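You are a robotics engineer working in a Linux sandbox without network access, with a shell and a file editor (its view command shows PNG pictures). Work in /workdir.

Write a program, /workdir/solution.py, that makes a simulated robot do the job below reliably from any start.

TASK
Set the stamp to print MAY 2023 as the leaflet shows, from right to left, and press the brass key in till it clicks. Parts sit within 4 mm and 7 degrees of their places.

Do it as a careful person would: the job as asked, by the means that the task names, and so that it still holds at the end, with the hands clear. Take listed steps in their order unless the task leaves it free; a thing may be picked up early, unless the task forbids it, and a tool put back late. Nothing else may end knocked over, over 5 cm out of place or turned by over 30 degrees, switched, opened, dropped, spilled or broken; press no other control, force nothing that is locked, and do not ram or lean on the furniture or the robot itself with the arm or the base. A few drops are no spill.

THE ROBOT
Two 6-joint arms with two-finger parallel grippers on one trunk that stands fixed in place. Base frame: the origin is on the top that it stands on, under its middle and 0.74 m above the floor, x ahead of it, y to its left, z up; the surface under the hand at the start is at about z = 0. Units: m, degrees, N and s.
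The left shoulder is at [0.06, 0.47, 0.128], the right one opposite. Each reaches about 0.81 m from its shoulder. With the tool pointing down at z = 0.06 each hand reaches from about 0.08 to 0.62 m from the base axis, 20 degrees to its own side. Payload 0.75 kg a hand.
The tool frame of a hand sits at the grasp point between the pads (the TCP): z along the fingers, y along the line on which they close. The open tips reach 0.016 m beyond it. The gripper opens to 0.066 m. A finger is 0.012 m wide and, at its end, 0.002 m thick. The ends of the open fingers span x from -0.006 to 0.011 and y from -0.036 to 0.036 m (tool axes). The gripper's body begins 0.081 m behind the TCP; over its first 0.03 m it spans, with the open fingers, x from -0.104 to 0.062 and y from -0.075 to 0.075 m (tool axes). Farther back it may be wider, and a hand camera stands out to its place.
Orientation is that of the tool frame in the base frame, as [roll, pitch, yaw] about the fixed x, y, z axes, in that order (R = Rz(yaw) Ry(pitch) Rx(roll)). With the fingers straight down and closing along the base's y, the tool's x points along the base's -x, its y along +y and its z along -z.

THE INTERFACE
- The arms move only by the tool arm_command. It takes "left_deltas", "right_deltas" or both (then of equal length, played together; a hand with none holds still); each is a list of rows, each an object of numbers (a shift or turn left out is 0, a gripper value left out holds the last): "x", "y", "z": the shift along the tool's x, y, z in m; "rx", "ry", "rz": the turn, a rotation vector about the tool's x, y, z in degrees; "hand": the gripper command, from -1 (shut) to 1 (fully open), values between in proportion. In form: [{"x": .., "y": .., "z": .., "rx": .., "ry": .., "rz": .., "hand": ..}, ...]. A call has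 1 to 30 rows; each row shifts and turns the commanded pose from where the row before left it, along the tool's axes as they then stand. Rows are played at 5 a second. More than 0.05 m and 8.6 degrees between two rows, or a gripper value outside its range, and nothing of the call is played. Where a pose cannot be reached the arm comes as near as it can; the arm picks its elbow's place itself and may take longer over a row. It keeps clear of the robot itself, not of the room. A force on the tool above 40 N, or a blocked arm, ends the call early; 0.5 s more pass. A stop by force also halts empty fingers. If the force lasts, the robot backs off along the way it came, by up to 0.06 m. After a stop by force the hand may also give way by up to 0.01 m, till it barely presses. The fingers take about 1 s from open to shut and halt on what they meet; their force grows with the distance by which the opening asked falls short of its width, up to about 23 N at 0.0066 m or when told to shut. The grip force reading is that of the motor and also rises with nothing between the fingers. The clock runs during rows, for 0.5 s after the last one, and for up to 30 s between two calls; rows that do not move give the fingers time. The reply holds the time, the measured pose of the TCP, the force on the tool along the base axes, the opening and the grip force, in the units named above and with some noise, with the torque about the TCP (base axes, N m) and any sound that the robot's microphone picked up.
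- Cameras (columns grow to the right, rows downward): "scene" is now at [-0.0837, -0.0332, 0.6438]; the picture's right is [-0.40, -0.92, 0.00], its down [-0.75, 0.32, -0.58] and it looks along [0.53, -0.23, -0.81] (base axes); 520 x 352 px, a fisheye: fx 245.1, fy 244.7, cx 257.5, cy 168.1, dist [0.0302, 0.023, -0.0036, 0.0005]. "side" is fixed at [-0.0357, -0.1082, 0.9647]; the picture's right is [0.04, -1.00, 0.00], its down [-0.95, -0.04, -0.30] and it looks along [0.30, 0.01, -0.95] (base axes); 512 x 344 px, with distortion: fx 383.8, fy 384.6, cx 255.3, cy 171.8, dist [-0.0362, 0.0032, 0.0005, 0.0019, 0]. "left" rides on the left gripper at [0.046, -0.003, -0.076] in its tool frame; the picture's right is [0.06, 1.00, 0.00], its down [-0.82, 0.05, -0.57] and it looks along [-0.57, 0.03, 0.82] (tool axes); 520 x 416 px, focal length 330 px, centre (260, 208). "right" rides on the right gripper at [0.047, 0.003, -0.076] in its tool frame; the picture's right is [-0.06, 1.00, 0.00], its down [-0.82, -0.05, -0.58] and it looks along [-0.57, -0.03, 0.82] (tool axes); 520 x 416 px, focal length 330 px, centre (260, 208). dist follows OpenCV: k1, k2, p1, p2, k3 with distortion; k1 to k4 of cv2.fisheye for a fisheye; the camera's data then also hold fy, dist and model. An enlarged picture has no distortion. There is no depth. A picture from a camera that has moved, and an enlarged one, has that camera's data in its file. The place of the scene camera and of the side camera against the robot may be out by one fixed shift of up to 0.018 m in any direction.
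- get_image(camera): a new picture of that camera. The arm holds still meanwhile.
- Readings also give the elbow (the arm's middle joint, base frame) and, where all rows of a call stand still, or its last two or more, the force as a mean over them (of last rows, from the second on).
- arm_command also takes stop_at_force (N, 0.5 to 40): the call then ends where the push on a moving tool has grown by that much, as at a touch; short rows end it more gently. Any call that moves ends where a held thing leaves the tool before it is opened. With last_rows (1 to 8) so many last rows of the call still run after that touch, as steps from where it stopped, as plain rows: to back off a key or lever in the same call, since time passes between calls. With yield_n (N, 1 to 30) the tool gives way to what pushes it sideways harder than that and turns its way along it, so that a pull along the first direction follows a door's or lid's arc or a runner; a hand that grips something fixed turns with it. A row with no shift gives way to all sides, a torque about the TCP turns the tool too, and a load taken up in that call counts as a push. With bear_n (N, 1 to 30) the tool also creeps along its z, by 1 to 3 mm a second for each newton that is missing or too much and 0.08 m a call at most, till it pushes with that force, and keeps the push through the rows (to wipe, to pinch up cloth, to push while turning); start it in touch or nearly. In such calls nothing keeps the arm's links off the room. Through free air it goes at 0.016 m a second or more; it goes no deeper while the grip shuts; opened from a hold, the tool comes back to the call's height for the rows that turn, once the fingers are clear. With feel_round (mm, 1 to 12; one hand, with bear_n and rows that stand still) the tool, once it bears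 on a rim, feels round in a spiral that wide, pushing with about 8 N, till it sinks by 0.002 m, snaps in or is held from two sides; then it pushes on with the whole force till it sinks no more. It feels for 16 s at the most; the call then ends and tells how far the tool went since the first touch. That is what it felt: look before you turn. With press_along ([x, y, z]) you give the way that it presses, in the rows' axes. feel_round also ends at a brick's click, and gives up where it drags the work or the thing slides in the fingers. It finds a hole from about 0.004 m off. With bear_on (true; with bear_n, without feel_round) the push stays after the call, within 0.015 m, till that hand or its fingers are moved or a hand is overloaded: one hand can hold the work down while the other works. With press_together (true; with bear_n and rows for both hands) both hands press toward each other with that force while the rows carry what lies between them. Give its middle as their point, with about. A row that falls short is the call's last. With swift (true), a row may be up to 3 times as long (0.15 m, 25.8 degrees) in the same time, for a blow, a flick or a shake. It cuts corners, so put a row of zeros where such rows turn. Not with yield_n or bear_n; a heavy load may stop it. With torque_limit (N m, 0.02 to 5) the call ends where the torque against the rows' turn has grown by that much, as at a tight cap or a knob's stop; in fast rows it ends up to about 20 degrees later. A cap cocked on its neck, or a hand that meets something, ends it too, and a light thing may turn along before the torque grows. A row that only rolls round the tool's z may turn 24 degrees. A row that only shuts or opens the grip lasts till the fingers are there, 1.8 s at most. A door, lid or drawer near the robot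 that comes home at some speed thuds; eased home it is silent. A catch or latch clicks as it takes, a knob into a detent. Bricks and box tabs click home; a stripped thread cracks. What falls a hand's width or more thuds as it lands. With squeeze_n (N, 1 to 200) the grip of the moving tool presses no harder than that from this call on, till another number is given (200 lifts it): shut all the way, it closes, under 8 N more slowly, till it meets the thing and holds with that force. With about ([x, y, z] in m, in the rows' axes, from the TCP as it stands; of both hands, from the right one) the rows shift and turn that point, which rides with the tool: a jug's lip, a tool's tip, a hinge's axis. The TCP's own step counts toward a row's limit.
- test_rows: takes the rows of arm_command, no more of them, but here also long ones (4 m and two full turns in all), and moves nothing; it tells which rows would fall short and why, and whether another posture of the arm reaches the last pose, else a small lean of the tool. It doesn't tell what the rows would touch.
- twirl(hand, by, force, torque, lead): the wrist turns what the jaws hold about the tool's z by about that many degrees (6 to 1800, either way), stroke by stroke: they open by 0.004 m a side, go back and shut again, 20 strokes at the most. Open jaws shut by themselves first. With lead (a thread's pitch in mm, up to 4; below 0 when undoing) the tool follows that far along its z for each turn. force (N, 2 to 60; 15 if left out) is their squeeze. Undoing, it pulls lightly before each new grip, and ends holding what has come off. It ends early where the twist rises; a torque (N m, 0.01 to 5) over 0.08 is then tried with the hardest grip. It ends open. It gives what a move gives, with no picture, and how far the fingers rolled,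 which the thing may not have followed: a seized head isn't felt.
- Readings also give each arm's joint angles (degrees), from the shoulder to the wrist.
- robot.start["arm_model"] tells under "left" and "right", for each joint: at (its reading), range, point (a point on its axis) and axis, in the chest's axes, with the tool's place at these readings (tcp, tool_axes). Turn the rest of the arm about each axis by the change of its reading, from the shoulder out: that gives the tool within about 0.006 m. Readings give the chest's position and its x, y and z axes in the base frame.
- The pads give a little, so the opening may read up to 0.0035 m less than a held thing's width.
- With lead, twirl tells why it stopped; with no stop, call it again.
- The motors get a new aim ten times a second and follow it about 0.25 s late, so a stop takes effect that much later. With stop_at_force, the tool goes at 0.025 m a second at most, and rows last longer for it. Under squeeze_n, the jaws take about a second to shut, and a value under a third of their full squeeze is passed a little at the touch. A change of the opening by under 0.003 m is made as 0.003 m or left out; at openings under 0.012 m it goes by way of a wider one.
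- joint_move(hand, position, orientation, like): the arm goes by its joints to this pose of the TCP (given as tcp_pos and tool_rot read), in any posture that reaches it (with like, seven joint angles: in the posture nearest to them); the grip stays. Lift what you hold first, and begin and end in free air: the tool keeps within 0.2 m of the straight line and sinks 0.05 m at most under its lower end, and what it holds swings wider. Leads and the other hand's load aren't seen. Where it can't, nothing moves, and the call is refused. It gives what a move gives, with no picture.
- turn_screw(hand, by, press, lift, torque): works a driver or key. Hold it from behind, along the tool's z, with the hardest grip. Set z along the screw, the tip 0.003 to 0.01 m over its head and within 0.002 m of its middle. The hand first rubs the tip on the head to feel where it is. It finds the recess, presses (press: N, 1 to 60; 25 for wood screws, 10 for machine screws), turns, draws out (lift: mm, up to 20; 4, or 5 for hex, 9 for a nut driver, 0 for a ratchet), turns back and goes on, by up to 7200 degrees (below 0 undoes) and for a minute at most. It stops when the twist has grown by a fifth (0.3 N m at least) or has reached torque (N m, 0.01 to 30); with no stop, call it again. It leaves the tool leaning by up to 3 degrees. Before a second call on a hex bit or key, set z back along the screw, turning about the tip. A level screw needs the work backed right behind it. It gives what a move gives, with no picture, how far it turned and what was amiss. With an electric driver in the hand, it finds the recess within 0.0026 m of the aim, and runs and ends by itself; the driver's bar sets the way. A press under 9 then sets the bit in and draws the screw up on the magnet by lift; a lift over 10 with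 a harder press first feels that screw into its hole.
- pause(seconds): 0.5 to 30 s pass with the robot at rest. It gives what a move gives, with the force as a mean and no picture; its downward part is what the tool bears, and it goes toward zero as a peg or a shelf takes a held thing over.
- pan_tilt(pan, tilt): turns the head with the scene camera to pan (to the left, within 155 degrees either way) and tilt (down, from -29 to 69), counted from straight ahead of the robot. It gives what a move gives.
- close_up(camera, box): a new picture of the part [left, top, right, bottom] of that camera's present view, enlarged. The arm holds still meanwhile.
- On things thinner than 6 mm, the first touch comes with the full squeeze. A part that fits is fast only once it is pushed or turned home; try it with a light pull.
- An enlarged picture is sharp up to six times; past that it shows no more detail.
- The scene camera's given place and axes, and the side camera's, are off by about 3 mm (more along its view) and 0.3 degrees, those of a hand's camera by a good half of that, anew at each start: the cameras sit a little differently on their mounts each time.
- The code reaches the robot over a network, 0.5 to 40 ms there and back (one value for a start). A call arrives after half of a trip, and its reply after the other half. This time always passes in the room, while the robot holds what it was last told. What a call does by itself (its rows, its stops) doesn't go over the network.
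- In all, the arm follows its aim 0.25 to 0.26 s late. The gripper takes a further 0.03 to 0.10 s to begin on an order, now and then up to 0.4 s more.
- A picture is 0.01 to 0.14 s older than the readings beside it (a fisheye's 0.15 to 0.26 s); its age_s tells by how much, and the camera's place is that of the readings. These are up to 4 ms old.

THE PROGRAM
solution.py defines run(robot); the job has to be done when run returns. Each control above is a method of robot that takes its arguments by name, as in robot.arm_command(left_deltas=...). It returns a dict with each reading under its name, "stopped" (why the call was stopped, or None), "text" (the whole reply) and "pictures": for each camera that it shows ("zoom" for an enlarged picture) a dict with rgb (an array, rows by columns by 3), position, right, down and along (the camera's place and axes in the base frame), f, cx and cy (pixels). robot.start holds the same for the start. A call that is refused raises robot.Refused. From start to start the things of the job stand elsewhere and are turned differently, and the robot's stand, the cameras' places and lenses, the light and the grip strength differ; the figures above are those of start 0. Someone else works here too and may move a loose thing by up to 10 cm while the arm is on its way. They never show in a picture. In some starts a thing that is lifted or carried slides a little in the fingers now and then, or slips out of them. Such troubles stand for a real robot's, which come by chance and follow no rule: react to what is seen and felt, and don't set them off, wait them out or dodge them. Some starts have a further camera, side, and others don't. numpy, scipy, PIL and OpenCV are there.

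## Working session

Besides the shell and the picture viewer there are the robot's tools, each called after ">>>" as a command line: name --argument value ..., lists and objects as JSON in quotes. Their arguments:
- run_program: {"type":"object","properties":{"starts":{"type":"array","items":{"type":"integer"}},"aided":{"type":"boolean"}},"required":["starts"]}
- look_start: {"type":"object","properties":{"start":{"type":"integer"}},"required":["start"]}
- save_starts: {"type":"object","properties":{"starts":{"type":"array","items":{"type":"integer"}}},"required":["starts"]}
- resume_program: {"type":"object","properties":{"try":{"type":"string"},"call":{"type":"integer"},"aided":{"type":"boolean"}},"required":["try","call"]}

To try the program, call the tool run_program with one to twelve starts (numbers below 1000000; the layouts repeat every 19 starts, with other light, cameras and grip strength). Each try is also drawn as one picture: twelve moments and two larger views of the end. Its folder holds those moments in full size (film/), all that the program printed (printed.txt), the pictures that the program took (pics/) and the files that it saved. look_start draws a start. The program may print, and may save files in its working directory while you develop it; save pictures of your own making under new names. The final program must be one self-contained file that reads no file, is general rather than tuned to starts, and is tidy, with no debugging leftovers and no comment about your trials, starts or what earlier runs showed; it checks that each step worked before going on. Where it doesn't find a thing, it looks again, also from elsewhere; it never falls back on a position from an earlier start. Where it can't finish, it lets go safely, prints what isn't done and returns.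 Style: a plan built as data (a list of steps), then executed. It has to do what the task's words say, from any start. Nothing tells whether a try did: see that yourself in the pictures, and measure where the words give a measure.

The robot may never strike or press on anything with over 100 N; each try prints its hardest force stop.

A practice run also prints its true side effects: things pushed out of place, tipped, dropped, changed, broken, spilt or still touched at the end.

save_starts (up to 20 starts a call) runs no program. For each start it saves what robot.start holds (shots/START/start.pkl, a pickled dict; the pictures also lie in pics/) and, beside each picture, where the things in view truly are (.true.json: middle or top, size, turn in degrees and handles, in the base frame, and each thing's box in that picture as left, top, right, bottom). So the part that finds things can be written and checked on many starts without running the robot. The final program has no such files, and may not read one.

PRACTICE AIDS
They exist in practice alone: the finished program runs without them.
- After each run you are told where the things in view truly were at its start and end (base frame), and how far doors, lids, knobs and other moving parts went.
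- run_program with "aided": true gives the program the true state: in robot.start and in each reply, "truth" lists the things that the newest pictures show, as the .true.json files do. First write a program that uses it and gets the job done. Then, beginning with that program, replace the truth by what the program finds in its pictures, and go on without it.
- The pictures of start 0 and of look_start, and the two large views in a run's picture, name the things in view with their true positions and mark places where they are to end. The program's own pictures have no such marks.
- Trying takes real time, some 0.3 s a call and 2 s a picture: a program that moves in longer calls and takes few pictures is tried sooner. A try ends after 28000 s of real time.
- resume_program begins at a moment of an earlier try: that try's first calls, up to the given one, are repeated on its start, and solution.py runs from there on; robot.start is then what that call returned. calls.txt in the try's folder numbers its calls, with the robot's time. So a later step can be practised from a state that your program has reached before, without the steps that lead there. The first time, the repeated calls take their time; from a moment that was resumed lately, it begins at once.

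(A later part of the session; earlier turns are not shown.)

```bash
cd /workdir/dev; ls -la; wc -l p*.py
```

```text
total 960
drwxr-xr-x 2 agent agent   4096 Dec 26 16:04 .
drwxr-xr-x 7 agent agent   4096 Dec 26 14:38 ..
-rw-r--r-- 1 agent agent   3326 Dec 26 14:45 ba.py
-rw-r--r-- 1 agent agent   1895 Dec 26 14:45 ba2.py
-rw-r--r-- 1 agent agent    243 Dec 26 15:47 build.py
-rw-r--r-- 1 agent agent 177677 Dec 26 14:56 c1.pkl
-rw-r--r-- 1 agent agent   1553 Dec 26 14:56 c1.py
-rw-r--r-- 1 agent agent   2328 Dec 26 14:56 c2.py
-rw-r--r-- 1 agent agent   1636 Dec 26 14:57 c3.py
-rw-r--r-- 1 agent agent   2834 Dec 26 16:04 dbg.py
-rw-r--r-- 1 agent agent    984 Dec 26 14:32 e1.py
-rw-r--r-- 1 agent agent   3189 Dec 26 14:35 e2.py
-rw-r--r-- 1 agent agent    832 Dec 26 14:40 e3.py
-rw-r--r-- 1 agent agent   3647 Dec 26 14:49 e4.py
-rw-r--r-- 1 agent agent   3302 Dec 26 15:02 e5.py
-rw-r--r-- 1 agent agent   2711 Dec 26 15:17 e6.py
-rw-r--r-- 1 agent agent    838 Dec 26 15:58 e7.py
-rw-r--r-- 1 agent agent   2989 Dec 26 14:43 edge0.py
-rw-r--r-- 1 agent agent 433188 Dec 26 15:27 g1.pkl
-rw-r--r-- 1 agent agent   1355 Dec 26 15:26 g1.py
-rw-r--r-- 1 agent agent   1245 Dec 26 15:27 g2.py
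-rw-r--r-- 1 agent agent   1947 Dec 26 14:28 kin.py
-rw-r--r-- 1 agent agent   1897 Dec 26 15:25 lib.py
-rw-r--r-- 1 agent agent   2006 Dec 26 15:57 o1.txt
-rw-r--r-- 1 agent agent   2134 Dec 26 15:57 o2.txt
-rw-r--r-- 1 agent agent    289 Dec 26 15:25 p0_head.py
-rw-r--r-- 1 agent agent   3666 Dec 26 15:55 p1_geometry.py
-rw-r--r-- 1 agent agent   7684 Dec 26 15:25 p2_view.py
-rw-r--r-- 1 agent agent   7219 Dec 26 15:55 p3_bench.py
-rw-r--r-- 1 agent agent  17198 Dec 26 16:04 p4_parts.py
-rw-r--r-- 1 agent agent   3533 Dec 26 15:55 p5_hand.py
-rw-r--r-- 1 agent agent  13032 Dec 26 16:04 p6_arm.py
-rw-r--r-- 1 agent agent   9885 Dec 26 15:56 p7_plan.py
-rw-r--r-- 1 agent agent  14320 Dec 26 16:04 p8_job.py
-rw-r--r-- 1 agent agent    486 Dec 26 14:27 t1.py
-rw-r--r-- 1 agent agent    728 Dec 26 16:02 t2.py
-rw-r--r-- 1 agent agent   1127 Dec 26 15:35 t3.py
-rw-r--r-- 1 agent agent   2597 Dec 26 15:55 t4.py
-rw-r--r-- 1 agent agent   1288 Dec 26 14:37 util.py
-rw-r--r-- 1 agent agent    429 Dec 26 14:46 v1.py
-rw-r--r-- 1 agent agent    899 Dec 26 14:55 v2.py
-rw-r--r-- 1 agent agent    454 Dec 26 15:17 v3.py
-rw-r--r-- 1 agent agent    702 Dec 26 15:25 v4.py
-rw-r--r-- 1 agent agent 130579 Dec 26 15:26 v5.pkl
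-rw-r--r-- 1 agent agent    946 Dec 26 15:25 v5.py
-rw-r--r-- 1 agent agent   1419 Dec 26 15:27 v6.py
-rw-r--r-- 1 agent agent    895 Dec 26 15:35 v7.py
    9 p0_head.py
  113 p1_geometry.py
  160 p2_view.py
  147 p3_bench.py
  325 p4_parts.py
   76 p5_hand.py
  252 p6_arm.py
  164 p7_plan.py
  320 p8_job.py
 1566 total
```

```bash
cd /workdir/dev; cat p0_head.py p1_geometry.py p2_view.py p3_bench.py
```

```text
"""Sets the month stamp to MAY 2023, from right to left, and locks it with the brass key."""
import copy
import itertools
from collections import namedtuple

import cv2
import numpy as np
from numpy.lib.stride_tricks import sliding_window_view
from scipy.spatial.transform import Rotation
# ---------------------------------------------------------------- geometry

MM = 0.001
DEG = np.pi / 180
X, Y, Z = np.eye(3)
inverse = np.linalg.inv


def pose(place=(0, 0, 0), axes=None):
    T = np.eye(4)
    T[:3, 3] = place
    if axes is not None:
        T[:3, :3] = axes
    return T


def turn(vector):
    return cv2.Rodrigues(np.array(vector, float))[0]


def turn_vector(R):
    return Rotation.from_matrix(R).as_rotvec()


def spin(axis, angles):
    """Poses turned about the x, y or z axis (0, 1 or 2), one for each angle."""
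    T = np.tile(np.eye(4), np.shape(angles) + (1, 1))
    i, j = (axis + 1) % 3, (axis + 2) % 3
    T[..., i, i] = T[..., j, j] = np.cos(angles)
    T[..., j, i], T[..., i, j] = np.sin(angles), -np.sin(angles)
    return T


def carry(T, points):
    """Points of the frame T (or of each of many) in the outer frame."""
    turned = np.asarray(points) @ np.swapaxes(T[..., :3, :3], -1, -2)
    return turned + (T[:3, 3] if T.ndim == 2 else T[..., None, :3, 3])


def shifted(T, by):
    return pose(by) @ T


def nudged(T, twist):
    """T shifted, and turned about its own origin, along the outer axes."""
    return pose(T[:3, 3] + twist[:3], turn(twist[3:]) @ T[:3, :3])


def twist_between(A, B):
    """The twist that nudges A to B."""
    return np.r_[B[:3, 3] - A[:3, 3], turn_vector(B[:3, :3] @ A[:3, :3].T)]


def unit(v):
    return v / np.maximum(np.linalg.norm(v, axis=-1, keepdims=True), 1e-12)


def lever(offset):
    """Takes a twist about one point to the same twist about a point at this offset."""
    A = np.eye(6)
    A[:3, 3:] = np.cross(np.eye(3), offset).T
    return A


def spread(mm, degrees):
    """Covariance of a twist from its standard deviations."""
    return np.diag(np.r_[np.ones(3) * mm * MM, np.ones(3) * degrees * DEG] ** 2)


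def penalty(value, least, ample):
    """A cost that is 0 from ample upward, 1 at least and endless below that."""
    return np.where(value < least, np.inf, np.maximum((ample - value) / (ample - least), 0) ** 2)


class Box:
    def __init__(self, T, size):
        self.T, self.half = T, np.array(size, float) / 2

    def moved(self, T):
        return Box(T @ self.T, 2 * self.half)

    def distance(self, points):
        """Signed distance of points from the box."""
        d = np.abs(carry(inverse(self.T), points)) - self.half
        return np.linalg.norm(np.maximum(d, 0), axis=-1) + np.minimum(d.max(-1), 0)

    def crossing(self, starts, ends, grow=0.0):
        """At which fractions of the way from starts to ends a line enters and leaves the box."""
        back = inverse(self.T)
        origin = carry(back, starts)
        rays = carry(back, ends) - origin
        rays[np.abs(rays) < 1e-9] = 1e-9
        a, b = (-self.half - grow - origin) / rays, (self.half + grow - origin) / rays
        return np.minimum(a, b).max(-1), np.maximum(a, b).min(-1)

    def hides(self, eye, points):
        """Which points lie behind or in the box, seen from the eye."""
        enter, leave = self.crossing(eye, points, -0.4 * MM)
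        return (enter < leave) & (enter < 1) & (leave > 0)

    def height_over(self, ground):
        """The height of the box's top over points of the table, or 0 beside it."""
        enter, leave = self.crossing(ground, ground + Z)
        return np.where(enter < leave, leave, 0)

    def corners(self):
        return carry(self.T, np.array(list(itertools.product((-1, 1), repeat=3))) * self.half)


def slab(x, y, z, T=np.eye(4)):
    """The box that spans these ranges (in mm) of the frame T."""
    span = np.array([x, y, z], float) * MM
    return Box(T @ pose(span.mean(1)), np.abs(span[:, 1] - span[:, 0]))


# ---------------------------------------------------------------- pictures and edge fitting

ANY, WARMER, BRIGHTER = 0, 1, 2     # what lies on an edge's inner side, if that is known
Edges = namedtuple("Edges", "points along kind")
Fit = namedtuple("Fit", "T information support")


def edges_of(segments, step):
    """Samples segments (start, end, kind); the inner side is on the left, seen from outside."""
    points, along, kind = [], [], []
    for a, b, k in segments:
        n = max(2, round(np.linalg.norm(b - a) / step))
        points.append(a + ((np.arange(n) + 0.7) / (n + 0.4))[:, None] * (b - a))
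        along.append(np.tile(unit(b - a), (n, 1)))
        kind.append(np.full(n, k))
    return Edges(np.vstack(points), np.vstack(along), np.concatenate(kind))


def only(edges, keep):
    return Edges(*(a[keep] for a in edges))


class View:
    """A picture without distortion, and the pose T of its camera."""

    def __init__(self, picture, T=None):
        self.rgb = np.asarray(picture["rgb"])
        self.f = picture["f"]
        self.centre = np.array([picture["cx"], picture["cy"]]) - 0.5
        self.size = np.array(self.rgb.shape[1::-1])
        self.T = camera_pose(picture) if T is None else T
        self.log = np.log(cv2.GaussianBlur(self.rgb.astype(np.float32), (0, 0), 0.9) + 25)
        self.blind = np.zeros(self.rgb.shape[:2], np.uint8)

    @property
    def eye(self):
        return self.T[:3, 3]

    def around(self, point, radius, step):
        """The part of the picture round a point, at this many metres per pixel."""
        patch = copy.copy(self)
        zoom = self.depth(point) / self.f / step
        patch.size = np.full(2, 2 * round(radius / step) + 1)
        corner = self.project(point) * zoom - patch.size // 2
        patch.f, patch.centre = self.f * zoom, self.centre * zoom - corner

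        def cut(image, **border):
            return cv2.warpAffine(image, np.c_[np.eye(2) * zoom, -corner], patch.size, **border)
        patch.log = cut(cv2.GaussianBlur(self.log, (0, 0), 0.5 / zoom), borderMode=cv2.BORDER_REPLICATE)
        patch.blind = cut(self.blind, borderValue=1)
        return patch

    def depth(self, points):
        return (np.asarray(points) - self.eye) @ self.T[:3, 2]

    def project(self, points):
        c = (np.asarray(points) - self.eye) @ self.T[:3, :3]
        return c[..., :2] / np.maximum(c[..., 2:], 1e-3) * self.f + self.centre

    def on_level(self, pixels, z):
        """Where the rays of these pixels meet the height z."""
        c = (np.asarray(pixels, float) - self.centre) / self.f
        rays = c @ self.T[:3, :2].T + self.T[:3, 2]
        return self.eye + rays * ((z - self.eye[2]) / np.minimum(rays[..., 2:], -1e-3))

    def shows(self, pixels, border=3):
        inside = ((pixels >= border) & (pixels < self.size - 1 - border)).all(-1)
        at = np.clip(np.round(pixels), 0, self.size - 1).astype(int)
        return inside & (self.blind[at[..., 1], at[..., 0]] == 0)

    def sample(self, pixels, image=None):
        grid = np.asarray(pixels, np.float32)
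        image = self.log if image is None else image
        flat = grid.reshape(-1, grid.shape[-2], 2)
        values = cv2.remap(image, flat, None, cv2.INTER_LINEAR, borderMode=cv2.BORDER_REPLICATE)
        return values.reshape(grid.shape[:-1] + image.shape[2:])

    def trace(self, T, edges, screens=()):
        """The edges of a thing at T that show: the edges, their places, pixels and inward normals."""
        points = carry(T, edges.points)
        pixels = self.project(points)
        keep = self.shows(pixels) & (self.depth(points) > 0.02)
        for box in screens:
            keep[keep] = ~box.hides(self.eye, points[keep])
        edges, points, pixels = only(edges, keep), points[keep], pixels[keep]
        d = unit(self.project(points + 1e-4 * edges.along @ T[:3, :3].T) - pixels)
        return edges, points, pixels, np.stack([d[:, 1], -d[:, 0]], 1)

    def contrast(self, pixels, normals, kind, offsets):
        """Edge strength across each normal, at these offsets from its pixel."""
        at = pixels[:, None] + offsets[:, None] * normals[:, None]
        step = self.sample(at + normals[:, None]) - self.sample(at - normals[:, None])
        choices = [np.linalg.norm(step, axis=-1) / 1.7, step[..., 0] - step[..., 2], step.mean(-1)]
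        return np.maximum(np.choose(kind[:, None], choices), 0)

    def nearest_edges(self, pixels, normals, kind, reach):
        """Offset and strength of the best edge along each normal; near ones are favoured."""
        step = max(0.5, reach / 20)
        offsets = np.arange(-reach - step, reach + 1.5 * step, step)
        g = self.contrast(pixels, normals, kind, offsets)
        a, b, c = g[:, :-2], g[:, 1:-1], g[:, 2:]
        merit = np.where((b >= a) & (b > c), np.sqrt(b), 0) * np.exp(-(offsets[1:-1] / reach) ** 2)
        at = np.arange(len(g)), merit.argmax(1)
        a, b, c = a[at], b[at], c[at]
        offset = offsets[1:-1][at[1]] + 0.5 * step * np.clip((a - c) / np.minimum(a - 2 * b + c, -1e-6), -1, 1)
        return offset, np.where(merit[at] > 0, b, 0)


def camera_pose(picture):
    axes = np.array([picture["right"], picture["down"], picture["along"]]).T
    return pose(picture["position"], Rotation.from_matrix(axes).as_matrix())


def align(views, T, model, covariance, reaches, faint=0.04):
    """Moves a thing from the pose T until its edges lie on those in the pictures.

    model(view, T) gives its edges and what may hide them; covariance is that of T, as a twist.
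    """
    start, prior = T, np.linalg.inv(covariance)
    information, support = np.zeros((6, 6)), 0.0
    for reach in reaches:
        rows, misses, weights = [], [], []
        for view in views:
            edges, points, pixels, normals = view.trace(T, *model(view, T))
            if len(points) == 0:
                continue
            offset, strength = view.nearest_edges(pixels, normals, edges.kind, reach)
            slant = ((pixels - view.centre) * normals).sum(1) / view.f
            g = np.c_[normals, -slant] @ view.T[:3, :3].T * (view.f / view.depth(points))[:, None]
            rows.append(np.c_[g, np.cross(points - T[:3, 3], g)])
            misses.append(offset)
            weights.append(np.clip(strength / faint - 0.5, 0, 1))
        if not rows:
            break
        J, miss, weight = np.vstack(rows), np.concatenate(misses), np.concatenate(weights)
        scale, twist = max(0.6, reach / 4), np.zeros(6)
        for width in (3 * scale, 2 * scale, scale, scale, scale):
            w = weight / (1 + ((miss - J @ twist) / width) ** 2) ** 2 / (2 * scale) ** 2
            information = (J.T * w) @ J
            twist = np.linalg.solve(information + prior, (J.T * w) @ miss - prior @ twist_between(start, T))
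        support = np.mean(weight * (np.abs(miss - J @ twist) < 2 * scale))
        T = nudged(T, twist)
    return Fit(T, information, support)


def best_shift(view, T, model, reach):
    """The shift in the picture, up to reach pixels, at which a thing's edges match best."""
    edges, _, pixels, normals = view.trace(T, *model(view, T))
    if len(pixels) == 0:
        return np.zeros(2)
    offsets = np.arange(-1.5 * reach, 1.5 * reach + 1)
    g = np.minimum(view.contrast(pixels, normals, edges.kind, offsets), 0.2)
    g = cv2.GaussianBlur(g, (0, 1), max(1.0, reach / 15))
    steps = np.linspace(-reach, reach, 41)
    shifts = np.stack(np.meshgrid(steps, steps), -1).reshape(-1, 2)
    at = np.round(normals @ shifts.T - offsets[0]).astype(int)
    score = np.take_along_axis(g, at, 1).sum(0) * (1 - 0.1 * (shifts ** 2).sum(1) / reach ** 2)
    return shifts[score.argmax()]


# ---------------------------------------------------------------- the slate and the holder
# The bench frame has its origin on the table under the holder's middle, x away from the robot, y to the left.

SLATE = slab((-80, 140), (-270, 270), (0, 14))
LABEL = slab((62.5, 108), (-60.4, 60.4), (14, 14.2))
CRADLE = slab((-27.6, 27.6), (-83.7, 83.7), (14, 21.8))
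SLATE_TOP, FLOOR, RAIL_TOP = 14 * MM, 38 * MM, 45 * MM
CHANNEL_END = 66.95 * MM
LEAFLET_LEAN = 27 * DEG
HOLDER = [slab((-19, 19), (-75, 75), (14, 37.5)),
          *(slab((s * 11, s * 14.7), (-71.4, 71.4), (37, 45)) for s in (1, -1)),
          *(slab((-12, 12), (s * 68, s * 71.4), (37, 45)) for s in (1, -1))]


def rim(box, side, kind):
    """The segments round a box's top (side 1) or foot (side -1)."""
    corners = carry(box.T, np.array([[-1, -1, side], [1, -1, side], [1, 1, side], [-1, 1, side]]) * box.half)
    return [(corners[i], corners[(i + 1) % 4], kind) for i in range(4)]


def outline(box, eye):
    """The segments round a flat box as the eye sees it."""
    return [foot if np.cross(top[1] - top[0], eye - top[0])[2] < 0 else top
            for top, foot in zip(rim(box, 1, WARMER), rim(box, -1, WARMER))]


def slate_segments(eye):
    return [(b, a, kind) for a, b, kind in outline(SLATE, eye)] + rim(LABEL, 1, BRIGHTER) + outline(CRADLE, eye)


def rail_segments():
    return rim(slab((-14.7, 14.7), (-71.4, 71.4), (44, 45)), 1, ANY) + rim(slab((-11.3, 11.3), (-68.4, 68.4), (44, 45)), 1, ANY)


def bench_model(screens=(), rails=False):
    def model(view, T):
        segments = slate_segments(carry(inverse(T), view.eye)) + (rail_segments() if rails else [])
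        return edges_of(segments, 4 * MM), [box.moved(T) for box in HOLDER + list(screens)]
    return model


def locate_bench(view, covariance, screens):
    """The pose of the bench in a hand's picture that expects it at the origin."""
    doubt = np.diag(lever(view.eye) @ covariance @ lever(view.eye).T)
    blur = view.f * np.sqrt(doubt[:3].sum() / 0.2 ** 2 + doubt[3:].sum())
    fits = []
    for reach in (2 * blur, 2 * blur + 20):
        T, reaches = np.eye(4), [8, 5]
        if reach > 10:
            across, down = best_shift(view, T, bench_model(screens), min(reach, 70)) / view.f
            T, reaches = view.T @ pose(axes=turn([-down, across, 0])) @ inverse(view.T), [16, 10, 6, 4]
        T = align([view], T, bench_model(screens), covariance, reaches).T
        fits.append(align([view], T, bench_model(screens, rails=True), covariance, [3, 2, 2]))
        if fits[0].support > 0.6:
            break
    return max(fits, key=lambda fit: fit.support - 0.2 * (fit is not fits[0]))


def level_of(place):
    """Height of what a loose thing lies on at this place."""
    return np.where((np.abs(place[..., :2] - SLATE.T[:2, 3]) < SLATE.half[:2]).all(-1), SLATE_TOP, 0.0)


def grid(xs, ys, z):
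    return np.stack(np.broadcast_arrays(xs[:, None], ys[None], z), -1)


def find_slate(view):
    """The rough pose of the bench frame, from the grey patch on the wooden table."""
    step = 4 * MM
    xs, ys = np.arange(-0.1, 0.7, step), np.arange(-0.7, 0.7, step)
    colour = view.sample(view.project(grid(xs, ys, SLATE_TOP)))
    grey = np.clip((0.25 - colour[..., 0] + colour[..., 2]) / 0.15, -1, 1)
    span = np.arange(-80, 81) * step
    best = []
    for yaw in np.arange(-30, 31, 2) * DEG:
        d = SLATE.distance(carry(spin(2, -yaw), grid(span, span, 0)) + SLATE.T[:3, 3])
        pattern = ((d < 0) * 1.0 - 3 * ((d > 0) & (d < 0.025))).astype(np.float32)
        _, score, _, (j, i) = cv2.minMaxLoc(cv2.filter2D(grey, -1, pattern))
        best.append((score, xs[i], ys[j], yaw))
    _, x, y, yaw = max(best)
    return pose([x, y, 0]) @ spin(2, yaw) @ pose(-SLATE.T[:3, 3] * [1, 1, 0])


def slate_tint(view):
    """The colour of the slate in a picture, less its brightness, or None where too little of it shows."""
    points = grid(np.arange(-70, 135, 8) * MM, np.arange(-260, 265, 8) * MM, SLATE_TOP)
    pixels = view.project(points)
    clear = view.shows(pixels) & (CRADLE.distance(points) > 0.03) & (LABEL.distance(points) > 0.005)
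    if clear.sum() < 150:
        return None
    colours = view.sample(pixels)[clear]
    return np.median(colours - colours.mean(1, keepdims=True), 0)


def find_leaflet(view):
    """The leaning leaflet as a box, from the line along which its white foot meets the table; or None."""
    xs, ys = np.arange(0.135, 0.4, 2 * MM), np.arange(-0.45, 0.45, 4 * MM)
    colour = view.sample(view.project(grid(xs, ys, 0.0)))
    slate = np.median(view.sample(view.project(grid(xs - 0.2, ys[50:-50], SLATE_TOP))).mean(-1))
    white = (colour[..., 0] - colour[..., 2] < 0.28) & (colour.mean(-1) > slate + 0.15)
    white = cv2.morphologyEx(np.uint8(white), cv2.MORPH_OPEN, np.ones((2, 5)))
    x, y = xs[white.argmax(0)][white.any(0)], ys[white.any(0)]
    lines = [(np.abs(x - k * y - at) < 3 * MM, k, at) for k in np.arange(-0.4, 0.4, 0.01) for at in xs]
    on, slope, at = max(lines, key=lambda line: line[0].sum() * (0.6 - line[2]))
    if on.sum() < 40:
        return None
    ends = np.percentile(y[on], [3, 97])
    foot = pose([at + slope * ends.mean(), ends.mean(), 0]) @ spin(2, -np.arctan(slope))
    half = (np.ptp(ends) / 2 + 0.025) / MM
    return slab((-2, 300), (-half, half), (-20, 330), foot @ spin(1, LEAFLET_LEAN))


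def robot_boxes(base):
    """The camera mast and the feet of the arms, for a base frame at this pose."""
    boxes = [slab((-42, 42), (-40, 40), (0, 60), base), slab((-60, 32), (-28, 28), (0, 450), base @ spin(1, -11 * DEG))]
    for (x, y), radius, height in [((0, 0), 56, 20), *((foot, *step) for foot in ((0.06, 0.47), (0.06, -0.47))
                                                       for step in ((104, 25), (68, 170)))]:
        boxes += [slab((-radius, radius), (-0.42 * radius, 0.42 * radius), (0, height),
                       base @ pose([x, y, 0]) @ spin(2, yaw)) for yaw in np.arange(4) * np.pi / 4]
    return boxes


class Terrain:
    """The heights of things on the table, widened by a margin, within the room that the arms may use."""
    STEP, MARGIN = 4 * MM, 3

    def __init__(self, boxes, base):
        self.corner = base[:2, 3] - [0.1, 0.6]
        ground = grid(self.corner[0] + np.arange(0, 0.9, self.STEP), self.corner[1] + np.arange(0, 1.2, self.STEP), 0)
        heights = np.zeros(ground.shape[:2], np.float32)
        for box in boxes:
            (i, j), (k, l) = self.cells(box.corners()).min(0), self.cells(box.corners()).max(0) + 1
            heights[i:k, j:l] = np.maximum(heights[i:k, j:l], box.height_over(ground[i:k, j:l]))
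        heights[[0, -1]] = heights[:, [0, -1]] = 1
        self.heights = cv2.dilate(heights, cv2.getStructuringElement(cv2.MORPH_ELLIPSE, (2 * self.MARGIN + 1,) * 2))

    def cells(self, points):
        return np.clip(np.round((points[..., :2] - self.corner) / self.STEP), 0, [224, 299]).astype(int)

    def headroom(self, tips, points):
        """How far these points of the hand stay above everything, for each pose of its tip."""
        points = carry(tips, points)
        cells = self.cells(points)
        return (points[..., 2] - self.heights[cells[..., 0], cells[..., 1]]).min(-1)
```

```bash
cd /workdir/dev; cat p4_parts.py p5_hand.py
```

```text
# ---------------------------------------------------------------- telling the parts apart
# A part's frame is at its middle: x toward the top of its character, z out of the printing face.

DEPTH, BLOCK_HEIGHT, PLAIN_HEIGHT, RELIEF = 20 * MM, 24.8 * MM, 21 * MM, 1.2 * MM
WIDTHS = {"M": 21, "A": 18, "Y": 16, "2": 14, "0": 14, "3": 12, "J": 12, "N": 20, "U": 18, "4": 16,
          "spacer": 9, "key": 14}
PLAIN = ("spacer", "key")
ROW = ("M", "A", "Y", "spacer", "2", "0", "2", "3", "key")
SIZES = {name: np.array([DEPTH, width * MM, PLAIN_HEIGHT if name in PLAIN else BLOCK_HEIGHT])
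         for name, width in WIDTHS.items()}
SQUARE_TURNS = np.round(Rotation.create_group("O").as_matrix())
CORNERS = np.array(list(itertools.product((-1, 1), repeat=3)))
BOX_EDGES = np.array([(a, b) for a, b in itertools.combinations(CORNERS, 2) if np.sum(a != b) == 1])

# The raised characters as the blocks show them (mirrored), one cell to a millimetre.
TYPEFACE = {
    "MAY203": """
    ..+++++.......+####.. .......++++....... .+++++..+++++++. .....++++++... ......++++.... .....+++++..
    ..#####.......####+.. .......####....... ..###...+#####+. ...+########.. ...+######+... ...#######..
    ...####+.....+####... .......####+...... ...##....####... ..+###+...##.. ..+###..###+.. ..+##+...#..
    ...#####.....#####... ......+#####...... ...+#....###+... ..####....+#.. ..###+..####.. ..###....#+.
    ...#####+....#####... ......###+##...... ....#+..####.... ..###+........ .+###+..+###+. ..###.......
    ...#####+...+#####... ......###+.#+..... ....##..###+.... ..####........ .####+..+####. ..###+......
    ...###++#...###+##... .....+###..##..... .....#+####..... ..+###........ .####...+####. ..+###+.....
    ...###+.#+.+###.+#... .....###+..+#+.... .....#####+..... ...###+....... .####+..+####. ...#####....
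    ...###..+#.###+.+#... ....+####..+#+.... ......####...... ....###....... .####+..+####. ..+###++....
    ...###..+#####..+#... ....+#########.... ......####...... .....+##...... .####...+####. ..###.......
    ...###...####+..+#... ....####++++##+... ......###+...... ......+##..... .####+..+####. .+##+.......
    ...###...+###+..+#... ...+###+.....#+... ......###+...... .......+##+... .+###+..+###+. .###+.....+.
    ...###....###...+#... ...####......##... ......###+...... ........+##+.. ..####..+###.. .+###....+#.
    ...###....##+...+#... ...####......+#+.. ......####...... .+##########.. ..+###..###... ..###+...##.
    ..+####+..+#...+###.. ..#####+....+###.. ....++####+..... .+##########+. ...+######.... ..+#######+.
    .+#####+...+...++++.. ..++++++....++++.. ....+++++++..... ..++++++++++.. .....+++...... ....+++++...
    """,
    "JNU4": """
    .+######.... ..#+++#+.....+++++.. .+++++...+####+++. ...+##+.........
    .+#####+.... ..+###+.....+#####.. .+####....+#####+. ...+###+........
    ...###+..... ....#+.....+####+... ...#+......+###... ...+####........
    ...###+..... ....#.....+#####+... ...#+......+###... ...+#####.......
    ...###+..... ....#.....######+... ...#+......+###... ...+#####+......
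    ...###+..... ....#....####++#+... ...#+......+###... ...+###++#+.....
    ...###+..... ....#...####+.+#.... ...#+......+###... ...+###+.+#.....
    ...###+..... ....#..+###+...#.... ...#+......+###... ...+###+..+#....
    ...###+..... ....#++###+....#.... ...#+......+###... ...+###+...#+...
    ...###+..... ....######.....#.... ...#+......+###... ...+###+...+#+..
    ...###+..... ....#####......#.... ...#+......+###... ..############..
    ...###+..... ....####+......#.... ...#+......+###... ..############+.
    ...###+..++. ....###+.......#.... ...+#.....+####... ..+###########..
    ...+###..#+. ....##+.......+#+... ....##+..+####+... ...+###+........
    ....######+. ....##.......+###+.. .....########+.... ...+###+........
    .....++#++.. ....+........++++#.. ......+++#++...... ....+#+.........
    """,
}
GLYPHS = {name: np.pad(np.float32([[".+#".index(cell) / 2 for cell in row] for row in art.split()[i::len(names)]]),
                       ((2, 2), (0, 0)))
          for names, art in TYPEFACE.items() for i, name in enumerate(names)}

# Every box that a part at rest presents, and the parts and square turns that give it.
SHAPES = {}
for _name, _R in itertools.product(SIZES, SQUARE_TURNS):
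    SHAPES.setdefault(tuple(np.abs(_R) @ SIZES[_name]), []).append((_name, _R))


Face = namedtuple("Face", "normal area roughness colour")


class Part:
    def __init__(self, name, T, score=0.0):
        self.name, self.T, self.score = name, T, score
        self.size = SIZES[name]
        self.odds = {}      # by name, how far the best reading as that part falls behind this one

    @property
    def place(self):
        return self.T[:3, 3]

    @property
    def box(self):
        return Box(self.T, self.size)

    @property
    def upright(self):
        return (abs(self.T[2, 2]) if self.name in PLAIN else self.T[2, 2]) > 0.7


def facing(size, eye):
    """Which edges of a box show from an eye given in the box's frame."""
    middles = BOX_EDGES.mean(1)
    return ((middles != 0) & (middles * eye[..., None, :] > size / 2)).any(-1)


def box_model(size, screens=()):
    def model(view, T):
        shown = BOX_EDGES[facing(size, carry(inverse(T), view.eye))] * size / 2
        return edges_of([(a, b, ANY) for a, b in shown], 1.2 * MM), screens
    return model


def edge_maps(view, count):
    """For count directions, how much each pixel looks like a sharp edge that runs that way."""
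    sharp = view.log - cv2.GaussianBlur(view.log, (0, 0), 3)
    dx, dy = (cv2.Sobel(sharp, -1, *order, scale=1 / 8) for order in ((1, 0), (0, 1)))
    maps = []
    for angle in np.arange(count) * np.pi / count:
        across = np.linalg.norm(dy * np.cos(angle) - dx * np.sin(angle), axis=-1)
        along = np.linalg.norm(dx * np.cos(angle) + dy * np.sin(angle), axis=-1)
        strength = np.maximum(across - 1.5 * along, 0)
        maps.append(np.where(view.blind, 0, strength / (strength + 0.015) - 0.3))
    return np.array(maps, np.float32)


def rough_boxes(view, point, reach):
    """For each shape, its best pose within reach of a point: (score, shape, pose), the best first."""
    step, count = 0.7 * MM, 16
    patch = view.around(point, reach + 28 * MM, step)
    span = round(reach / step)
    shifts = np.stack(np.meshgrid(*[np.arange(-span, span + 1)] * 2), -1)
    windows = sliding_window_view(edge_maps(patch, count), shifts.shape[:2], (1, 2))
    middle = patch.project(point)
    found = []
    for shape, level in itertools.product(SHAPES, (0.0, SLATE_TOP)):
        size = np.array(shape)
        places = patch.on_level(middle + shifts, level + size[2] / 2)
        gap = SLATE.distance(places * [1, 1, 0] + [0, 0, SLATE_TOP - 1 * MM])
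        allowed = gap < 1 * MM if level else gap > size[:2].min() / 2 - 2 * MM
        if not allowed.any():
            continue
        poses = pose(places[span, span]) @ spin(2, np.arange(-45, 45, 6) * DEG)
        ends = patch.project(carry(poses, BOX_EDGES.reshape(-1, 3) * size / 2)).reshape(-1, 12, 2, 2)
        shown = facing(size, (inverse(poses) @ np.r_[patch.eye, 1])[:, :3])
        run = ends[:, :, 1] - ends[:, :, 0]
        way = np.round(np.arctan2(run[..., 1], run[..., 0]) / np.pi * count).astype(int) % count
        at = ends[:, :, :1] + np.linspace(0.1, 0.9, 5)[:, None] * run[:, :, None] - span
        at = np.clip(np.round(at), 0, np.array(windows.shape[2:0:-1]) - 1).astype(int)
        weight = shown * np.linalg.norm(run, axis=-1) * step / 5
        score = np.einsum("ye,yesij->yij", weight.astype(np.float32), windows[way[..., None], at[..., 1], at[..., 0]])
        yaw, i, j = np.unravel_index(np.where(allowed, score, -1).argmax(), score.shape)
        found.append((score[yaw, i, j], shape, pose(places[i, j], poses[yaw, :3, :3])))
    return sorted(found, key=lambda f: -f[0])


def edge_score(view, T, size, screens):
    """How well a box's edges lie on edges of the picture; a perfect match of 0.1 m of edge counts 1."""
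    edges, points, pixels, normals = view.trace(T, *box_model(size, screens)(view, T))
    if len(points) < 10:
        return -1.0
    scale = view.f / view.depth(T[:3, 3])
    width = max(0.3 * MM * scale, 0.7)
    offset, strength = view.nearest_edges(pixels, normals, edges.kind, 2 * width)
    match = strength / (strength + 0.04) * np.exp(-0.5 * (offset / width) ** 2)
    length = np.linalg.norm(view.project(points + 1.2 * MM * edges.along @ T[:3, :3].T) - pixels, axis=1) / scale
    return np.sum(length * (match - 0.3)) / 0.07


def fit_resting(view, T, size, screens, play):
    """The pose of a box that lies flat, from a pose T that is good to about play mm."""
    reaches = np.maximum(np.array([min(play + 0.5, 1.6), 0.9, 0.6]) * MM * view.f / view.depth(T[:3, 3]), 1.5)
    doubt = spread([play, play, 0.15], [0.2, 0.2, 2 + 2 * play])
    return align([view], T, box_model(size, screens), doubt, reaches).T


def glyph_poses(view, point, reach):
    """For each character, the pose of the standing block within reach of a point that matches it best."""
    span = np.arange(1, -1.001, -1 / round(reach / MM + 10)) * round(reach / MM + 10) * MM
    best = {}
    for level, yaw in itertools.product((0.0, SLATE_TOP), np.arange(0, 360, 6) * DEG):
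        z = level + BLOCK_HEIGHT + RELIEF
        frame = pose(view.on_level(view.project(point), z)) @ spin(2, yaw)
        places = carry(frame, grid(span, span, 0))
        ink = -view.sample(view.project(places)).mean(-1)
        for name, glyph in GLYPHS.items():
            match = cv2.matchTemplate(ink, glyph[1:-1, 1:-1], cv2.TM_CCOEFF_NORMED)
            _, score, _, (j, i) = cv2.minMaxLoc(match)
            place = (places[i, j] + places[i + 17, j + glyph.shape[1] - 3]) / 2
            if level_of(place) == level and score > best.get((name, level), (0.5,))[0]:
                best[name, level] = score, name, pose(place - (RELIEF + BLOCK_HEIGHT / 2) * Z, frame[:3, :3])
    return sorted(best.values(), key=lambda b: -b[0])


def faces_of(view, T, size, screens):
    """The faces of a box that show: normal, area as seen (1 for 20 mm square), roughness and colour."""
    eye = carry(inverse(T), view.eye)
    for axis, side in itertools.product(range(3), (-1, 1)):
        normal = side * np.eye(3)[axis]
        slant = normal @ unit(eye - normal * size / 2)
        if slant < 0.12:
            continue
        spans = [[side * s / 2] if k == axis else np.arange(1.5 * MM - s / 2, s / 2 - 1.4 * MM, MM)
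                 for k, s in enumerate(size)]
        points = carry(T, np.stack(np.meshgrid(*spans, indexing="ij"), -1).squeeze())
        pixels = view.project(points)
        seen = view.shows(pixels) & ~np.any([box.hides(view.eye, points) for box in screens], 0)
        if seen.mean() > 0.2:
            colour = view.sample(pixels)
            detail = np.linalg.norm(colour - cv2.GaussianBlur(colour, (0, 0), 2.5), axis=-1)[seen]
            area = slant * seen.mean() * size.prod() / size[axis] / DEPTH ** 2
            yield Face(normal, area, np.mean(detail / (detail + 0.1)), np.median(colour[seen], 0))


def glyph_match(view, name, T):
    """Correlation of a block's printing face with its character."""
    glyph = cv2.resize(GLYPHS[name][1:-1, 1:-1], None, fx=2, fy=2)
    xs, ys = ((n + 1 - 2 * np.arange(n + 2)) * 0.25 * MM for n in glyph.shape)
    ink = -view.sample(view.project(carry(T, grid(xs, ys, BLOCK_HEIGHT / 2 + 0.7 * RELIEF)))).mean(-1)
    return cv2.matchTemplate(ink, glyph, cv2.TM_CCOEFF_NORMED).max()


def colour_doubt(name, faces):
    """How badly the colours of the plain faces suit brass, steel or wood."""
    doubts = []
    for face in faces:
        red, green, blue = face.colour
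        yellow, warm = 2 * green - red - blue, red - blue
        if name == "key":
            doubts.append((0.22 - yellow) / 0.08)
        elif name == "spacer":
            doubts.append((warm - 0.22) / 0.15)
        else:
            doubts.append(max((yellow - 0.18) / 0.08, (0.3 - warm) / 0.15))
    return np.average(np.clip(doubts + [0], 0, 1), weights=[face.area for face in faces] + [0.01])


def readings(view, T, shape, screens):
    """The parts that a box of this shape at T may be, each with a score."""
    size = np.array(shape)
    edges, faces = edge_score(view, T, size, screens), list(faces_of(view, T, size, screens))
    for name, R in SHAPES[shape]:
        part = Part(name, T @ pose(axes=R), edges)
        plain = [face for face in faces if name in PLAIN or face.normal @ R[:, 2] < 0.5]
        for face in faces:
            if any(face is other for other in plain):
                part.score -= 1.5 * face.area * max(face.roughness - 0.2, 0)
            else:
                inked = min(face.roughness - 0.5, 0)
                part.score += face.area * (2 * (glyph_match(view, name, part.T) - 0.6) + inked)
        part.score -= 0.6 * colour_doubt(name, plain)
        if name not in PLAIN and R[2, 2] < 0.5:
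            part.score -= 0.15 * (R[2, 2] < -0.5) + 0.05 * (name not in ROW)
        yield part


def identify(view, point, reach, screens):
    """The likeliest part within reach of a point, or None."""
    boxes = [(tuple(SIZES[name]), T, 0.4) for _, name, T in glyph_poses(view, point, reach)[:4]]
    rough = rough_boxes(view, point, reach)
    for names, count in (("key",), 4), (("spacer",), 4), (GLYPHS, 10):
        boxes += [(shape, T, 3) for _, shape, T in rough if SHAPES[shape][0][0] in names][:count]
    parts, near = [], [SLATE] + [box for box in screens if box.distance(point) < 0.1]
    for shape, T, play in boxes:
        T = fit_resting(view, T, np.array(shape), near, play)
        core = carry(T, CORNERS * (np.array(shape) / 2 - 3 * MM))
        if all(box.distance(core).min() > 0 for box in near):
            parts += readings(view, T, shape, near)
    parts.sort(key=lambda part: part.score)
    if not parts or parts[-1].score < 0.15:
        return None
    parts[-1].odds = {part.name: part.score - parts[-1].score for part in parts}
    return parts[-1]


def cover(mask, view, box):
    """Marks in a mask where a box shows."""
    corners = box.corners()
    corners = corners[view.depth(corners) > 0.01]
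    if len(corners):
        cv2.fillConvexPoly(mask, cv2.convexHull(np.int32(np.clip(view.project(corners), -1e4, 1e4))), 1)


def stray_edges(view, screens):
    """The sharp edges of a picture that the bench does not explain, as a tensor of their direction."""
    ground = view.on_level(np.stack(np.meshgrid(*(np.arange(n) for n in view.size)), -1), SLATE_TOP)
    image = view.log.copy()
    on_label = LABEL.distance(ground) < 2 * MM
    letter = round(4.5 * MM * view.f / abs(view.depth(LABEL.T[:3, 3]))) | 1
    image[on_label] = cv2.morphologyEx(image, cv2.MORPH_CLOSE, np.ones((min(letter, 31),) * 2))[on_label]
    image -= cv2.GaussianBlur(image, (0, 0), 3)
    slope = np.stack([cv2.Sobel(image, -1, *order, scale=1 / 8) for order in ((1, 0), (0, 1))], -1)
    tensor = np.einsum("ijca,ijcb->ijab", slope, slope)
    power = np.trace(tensor, axis1=2, axis2=3)
    grain = max(0.006 ** 2, 3 * np.median(power))
    tensor *= (np.clip(power / grain - 1, 0, 3) / 3 / (power + 1e-12))[..., None, None]
    known = view.blind.copy()
    for box in screens:
        cover(known, view, box)
    for a, b, _ in rim(SLATE, 1, ANY) + rim(SLATE, -1, ANY) + rim(LABEL, 1, ANY):
        line = np.linspace(a, b, 20)
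        cv2.polylines(known, [np.int32(view.project(line[view.depth(line) > 0.02]))], False, 1, 3)
    tensor[cv2.dilate(known, np.ones((9, 9))) > 0] = 0
    return tensor.reshape(*power.shape, 4)


def corner_strength(tensor, width):
    """How much edges run two ways within about this many pixels."""
    a, b, _, c = np.moveaxis(cv2.GaussianBlur(tensor, (0, 0), width, borderType=cv2.BORDER_CONSTANT), -1, 0)
    return (a + c) / 2 - np.hypot((a - c) / 2, b)


def loose_parts(views, screens):
    """The parts that these pictures show, apart from the things that are given as screens."""
    tensors = [stray_edges(view, screens) for view in views]
    widths = [9 * MM * view.f / view.depth(view.on_level(view.size / 2, 0)) for view in views]
    strengths = [corner_strength(*pair) for pair in zip(tensors, widths)]
    found = []
    for _ in range(5 * len(views)):
        k = np.argmax([strength.max() for strength in strengths])
        _, strength, _, pixel = cv2.minMaxLoc(strengths[k])
        if strength < 0.04:
            break
        spot = views[k].on_level(pixel, level_of(views[k].on_level(pixel, 20 * MM)) + 12 * MM)
        view = min(views, key=lambda v: np.abs(v.project(spot) - v.size / 2).max())
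        part = identify(view, spot, 16 * MM, screens + [part.box for part in found])
        spent = [Box(pose(spot), [10 * MM] * 3)]
        if part:
            found.append(part)
            spent.append(Box(part.T, part.size + 5 * MM))
        for k, view in enumerate(views):
            mask = np.zeros(tensors[k].shape[:2], np.uint8)
            for box in spent:
                cover(mask, view, box)
            if mask.any():
                tensors[k][mask > 0] = 0
                strengths[k] = corner_strength(tensors[k], widths[k])
    return found


# ---------------------------------------------------------------- the gripper
# The tip frame has the tool's axes and lies between the ends of the fingers.

TIP = pose([3.3 * MM, 0, 15.8 * MM])
FULL_OPENING, PAD = 66 * MM, 0.75 * MM
HOVER = 100 * MM        # height of the tip between one place and the next


def grip_for(opening):
    return float(np.clip(2 * opening / FULL_OPENING - 1, -1, 1))


def raised(tips):
    """The poses from which the hand comes straight down to these."""
    tips = tips.copy()
    tips[..., 2, 3] = np.maximum(tips[..., 2, 3], HOVER)
    return tips


def finger_section(back, opening, side):
    """The corners of a finger this far behind its end: inner and outer on the -x side, outer and inner on the +x side."""
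    inner = opening / 2 + PAD
    outer = inner + 2.3 * MM + 0.34 * back
    low, high = -5.15 * MM - 0.15 * back, 5.15 * MM + 0.235 * back
    return np.array([[low, inner, -back], [low, outer, -back], [high, outer, -back], [high, inner, -back]]) * [1, side, 1]


def finger_points(opening, backs):
    """Points along the edges of both fingers, these many mm behind their ends."""
    sections = [finger_section(back * MM, opening, side) for back in backs for side in (1, -1)]
    return np.vstack(sections + [section[1:3].mean(0) for section in sections])


# The lowest edges of the gripper's body, of its camera and of the wrist.
BODY = np.vstack([finger_points(34 * MM, (42, 58, 75)),
                  [(x * MM, y * MM, z * MM) for x, z, half in ((-36, -97, 75), (36, -97, 75), (-72, -97, 24), (-107, -97, 24),
                                                               (-107, -135, 24), (60, -92, 14), (66, -125, 14))
                   for y in np.linspace(-half, half, half // 12 + 1)]])

LOADED_HAND = np.vstack([BODY, finger_points(FULL_OPENING, (0, 30)), CORNERS * 12 * MM])


def finger_model(opening):
    segments = []
    for side in (1, -1):
        end, root = finger_section(0, opening, side), finger_section(25 * MM, opening, side)
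        chain = [root[0], end[0], end[3], end[2], root[2]][::side]
        segments += [(a, b, BRIGHTER) for a, b in zip(chain, chain[1:])]
    return lambda view, T: (edges_of(segments, 0.7 * MM), ())


def hide_fingers(view, tip, opening):
    """Marks the fingers as blind spots of a hand's picture."""
    for side in (1, -1):
        corners = np.vstack([finger_section(back, opening, side) for back in (0, 75 * MM)])
        cv2.fillConvexPoly(view.blind, cv2.convexHull(np.int32(view.project(carry(tip, corners)))), 1)
    view.blind = cv2.dilate(view.blind, np.ones((round(0.012 * view.f) | 1,) * 2))


def fit_held(view, tip, held):
    """A part in the tip frame where the picture shows it, from about where it was."""
    view = copy.copy(view)
    view.T = inverse(tip) @ view.T
    model, doubt = box_model(held.size), spread([2, 0.3, 2], [0.7, 5, 0.7])
    found = []
    for slides, turns in (((-1.5, 0, 1.5), (0,)), ((-9, -6, -3, 0, 3, 6, 9), (-24, -12, 0, 12, 24))):
        for x, z, angle in itertools.product(slides, slides, turns):
            T = align([view], nudged(held.T, np.array([x * MM, 0, z * MM, 0, angle * DEG, 0])), model, doubt, [6, 4, 2, 2]).T
            moved = np.linalg.norm(twist_between(held.T, T) * [1, 1, 1, 0.01, 0.01, 0.01])
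            found.append((edge_score(view, T, held.size, ()), moved, T))
        score, moved, T = max(found, key=lambda f: f[0] - min(20 * f[1], 0.06))
        if score > 0.3 and moved < 1.5 * MM:
            break
    return Part(held.name, T, score)
```

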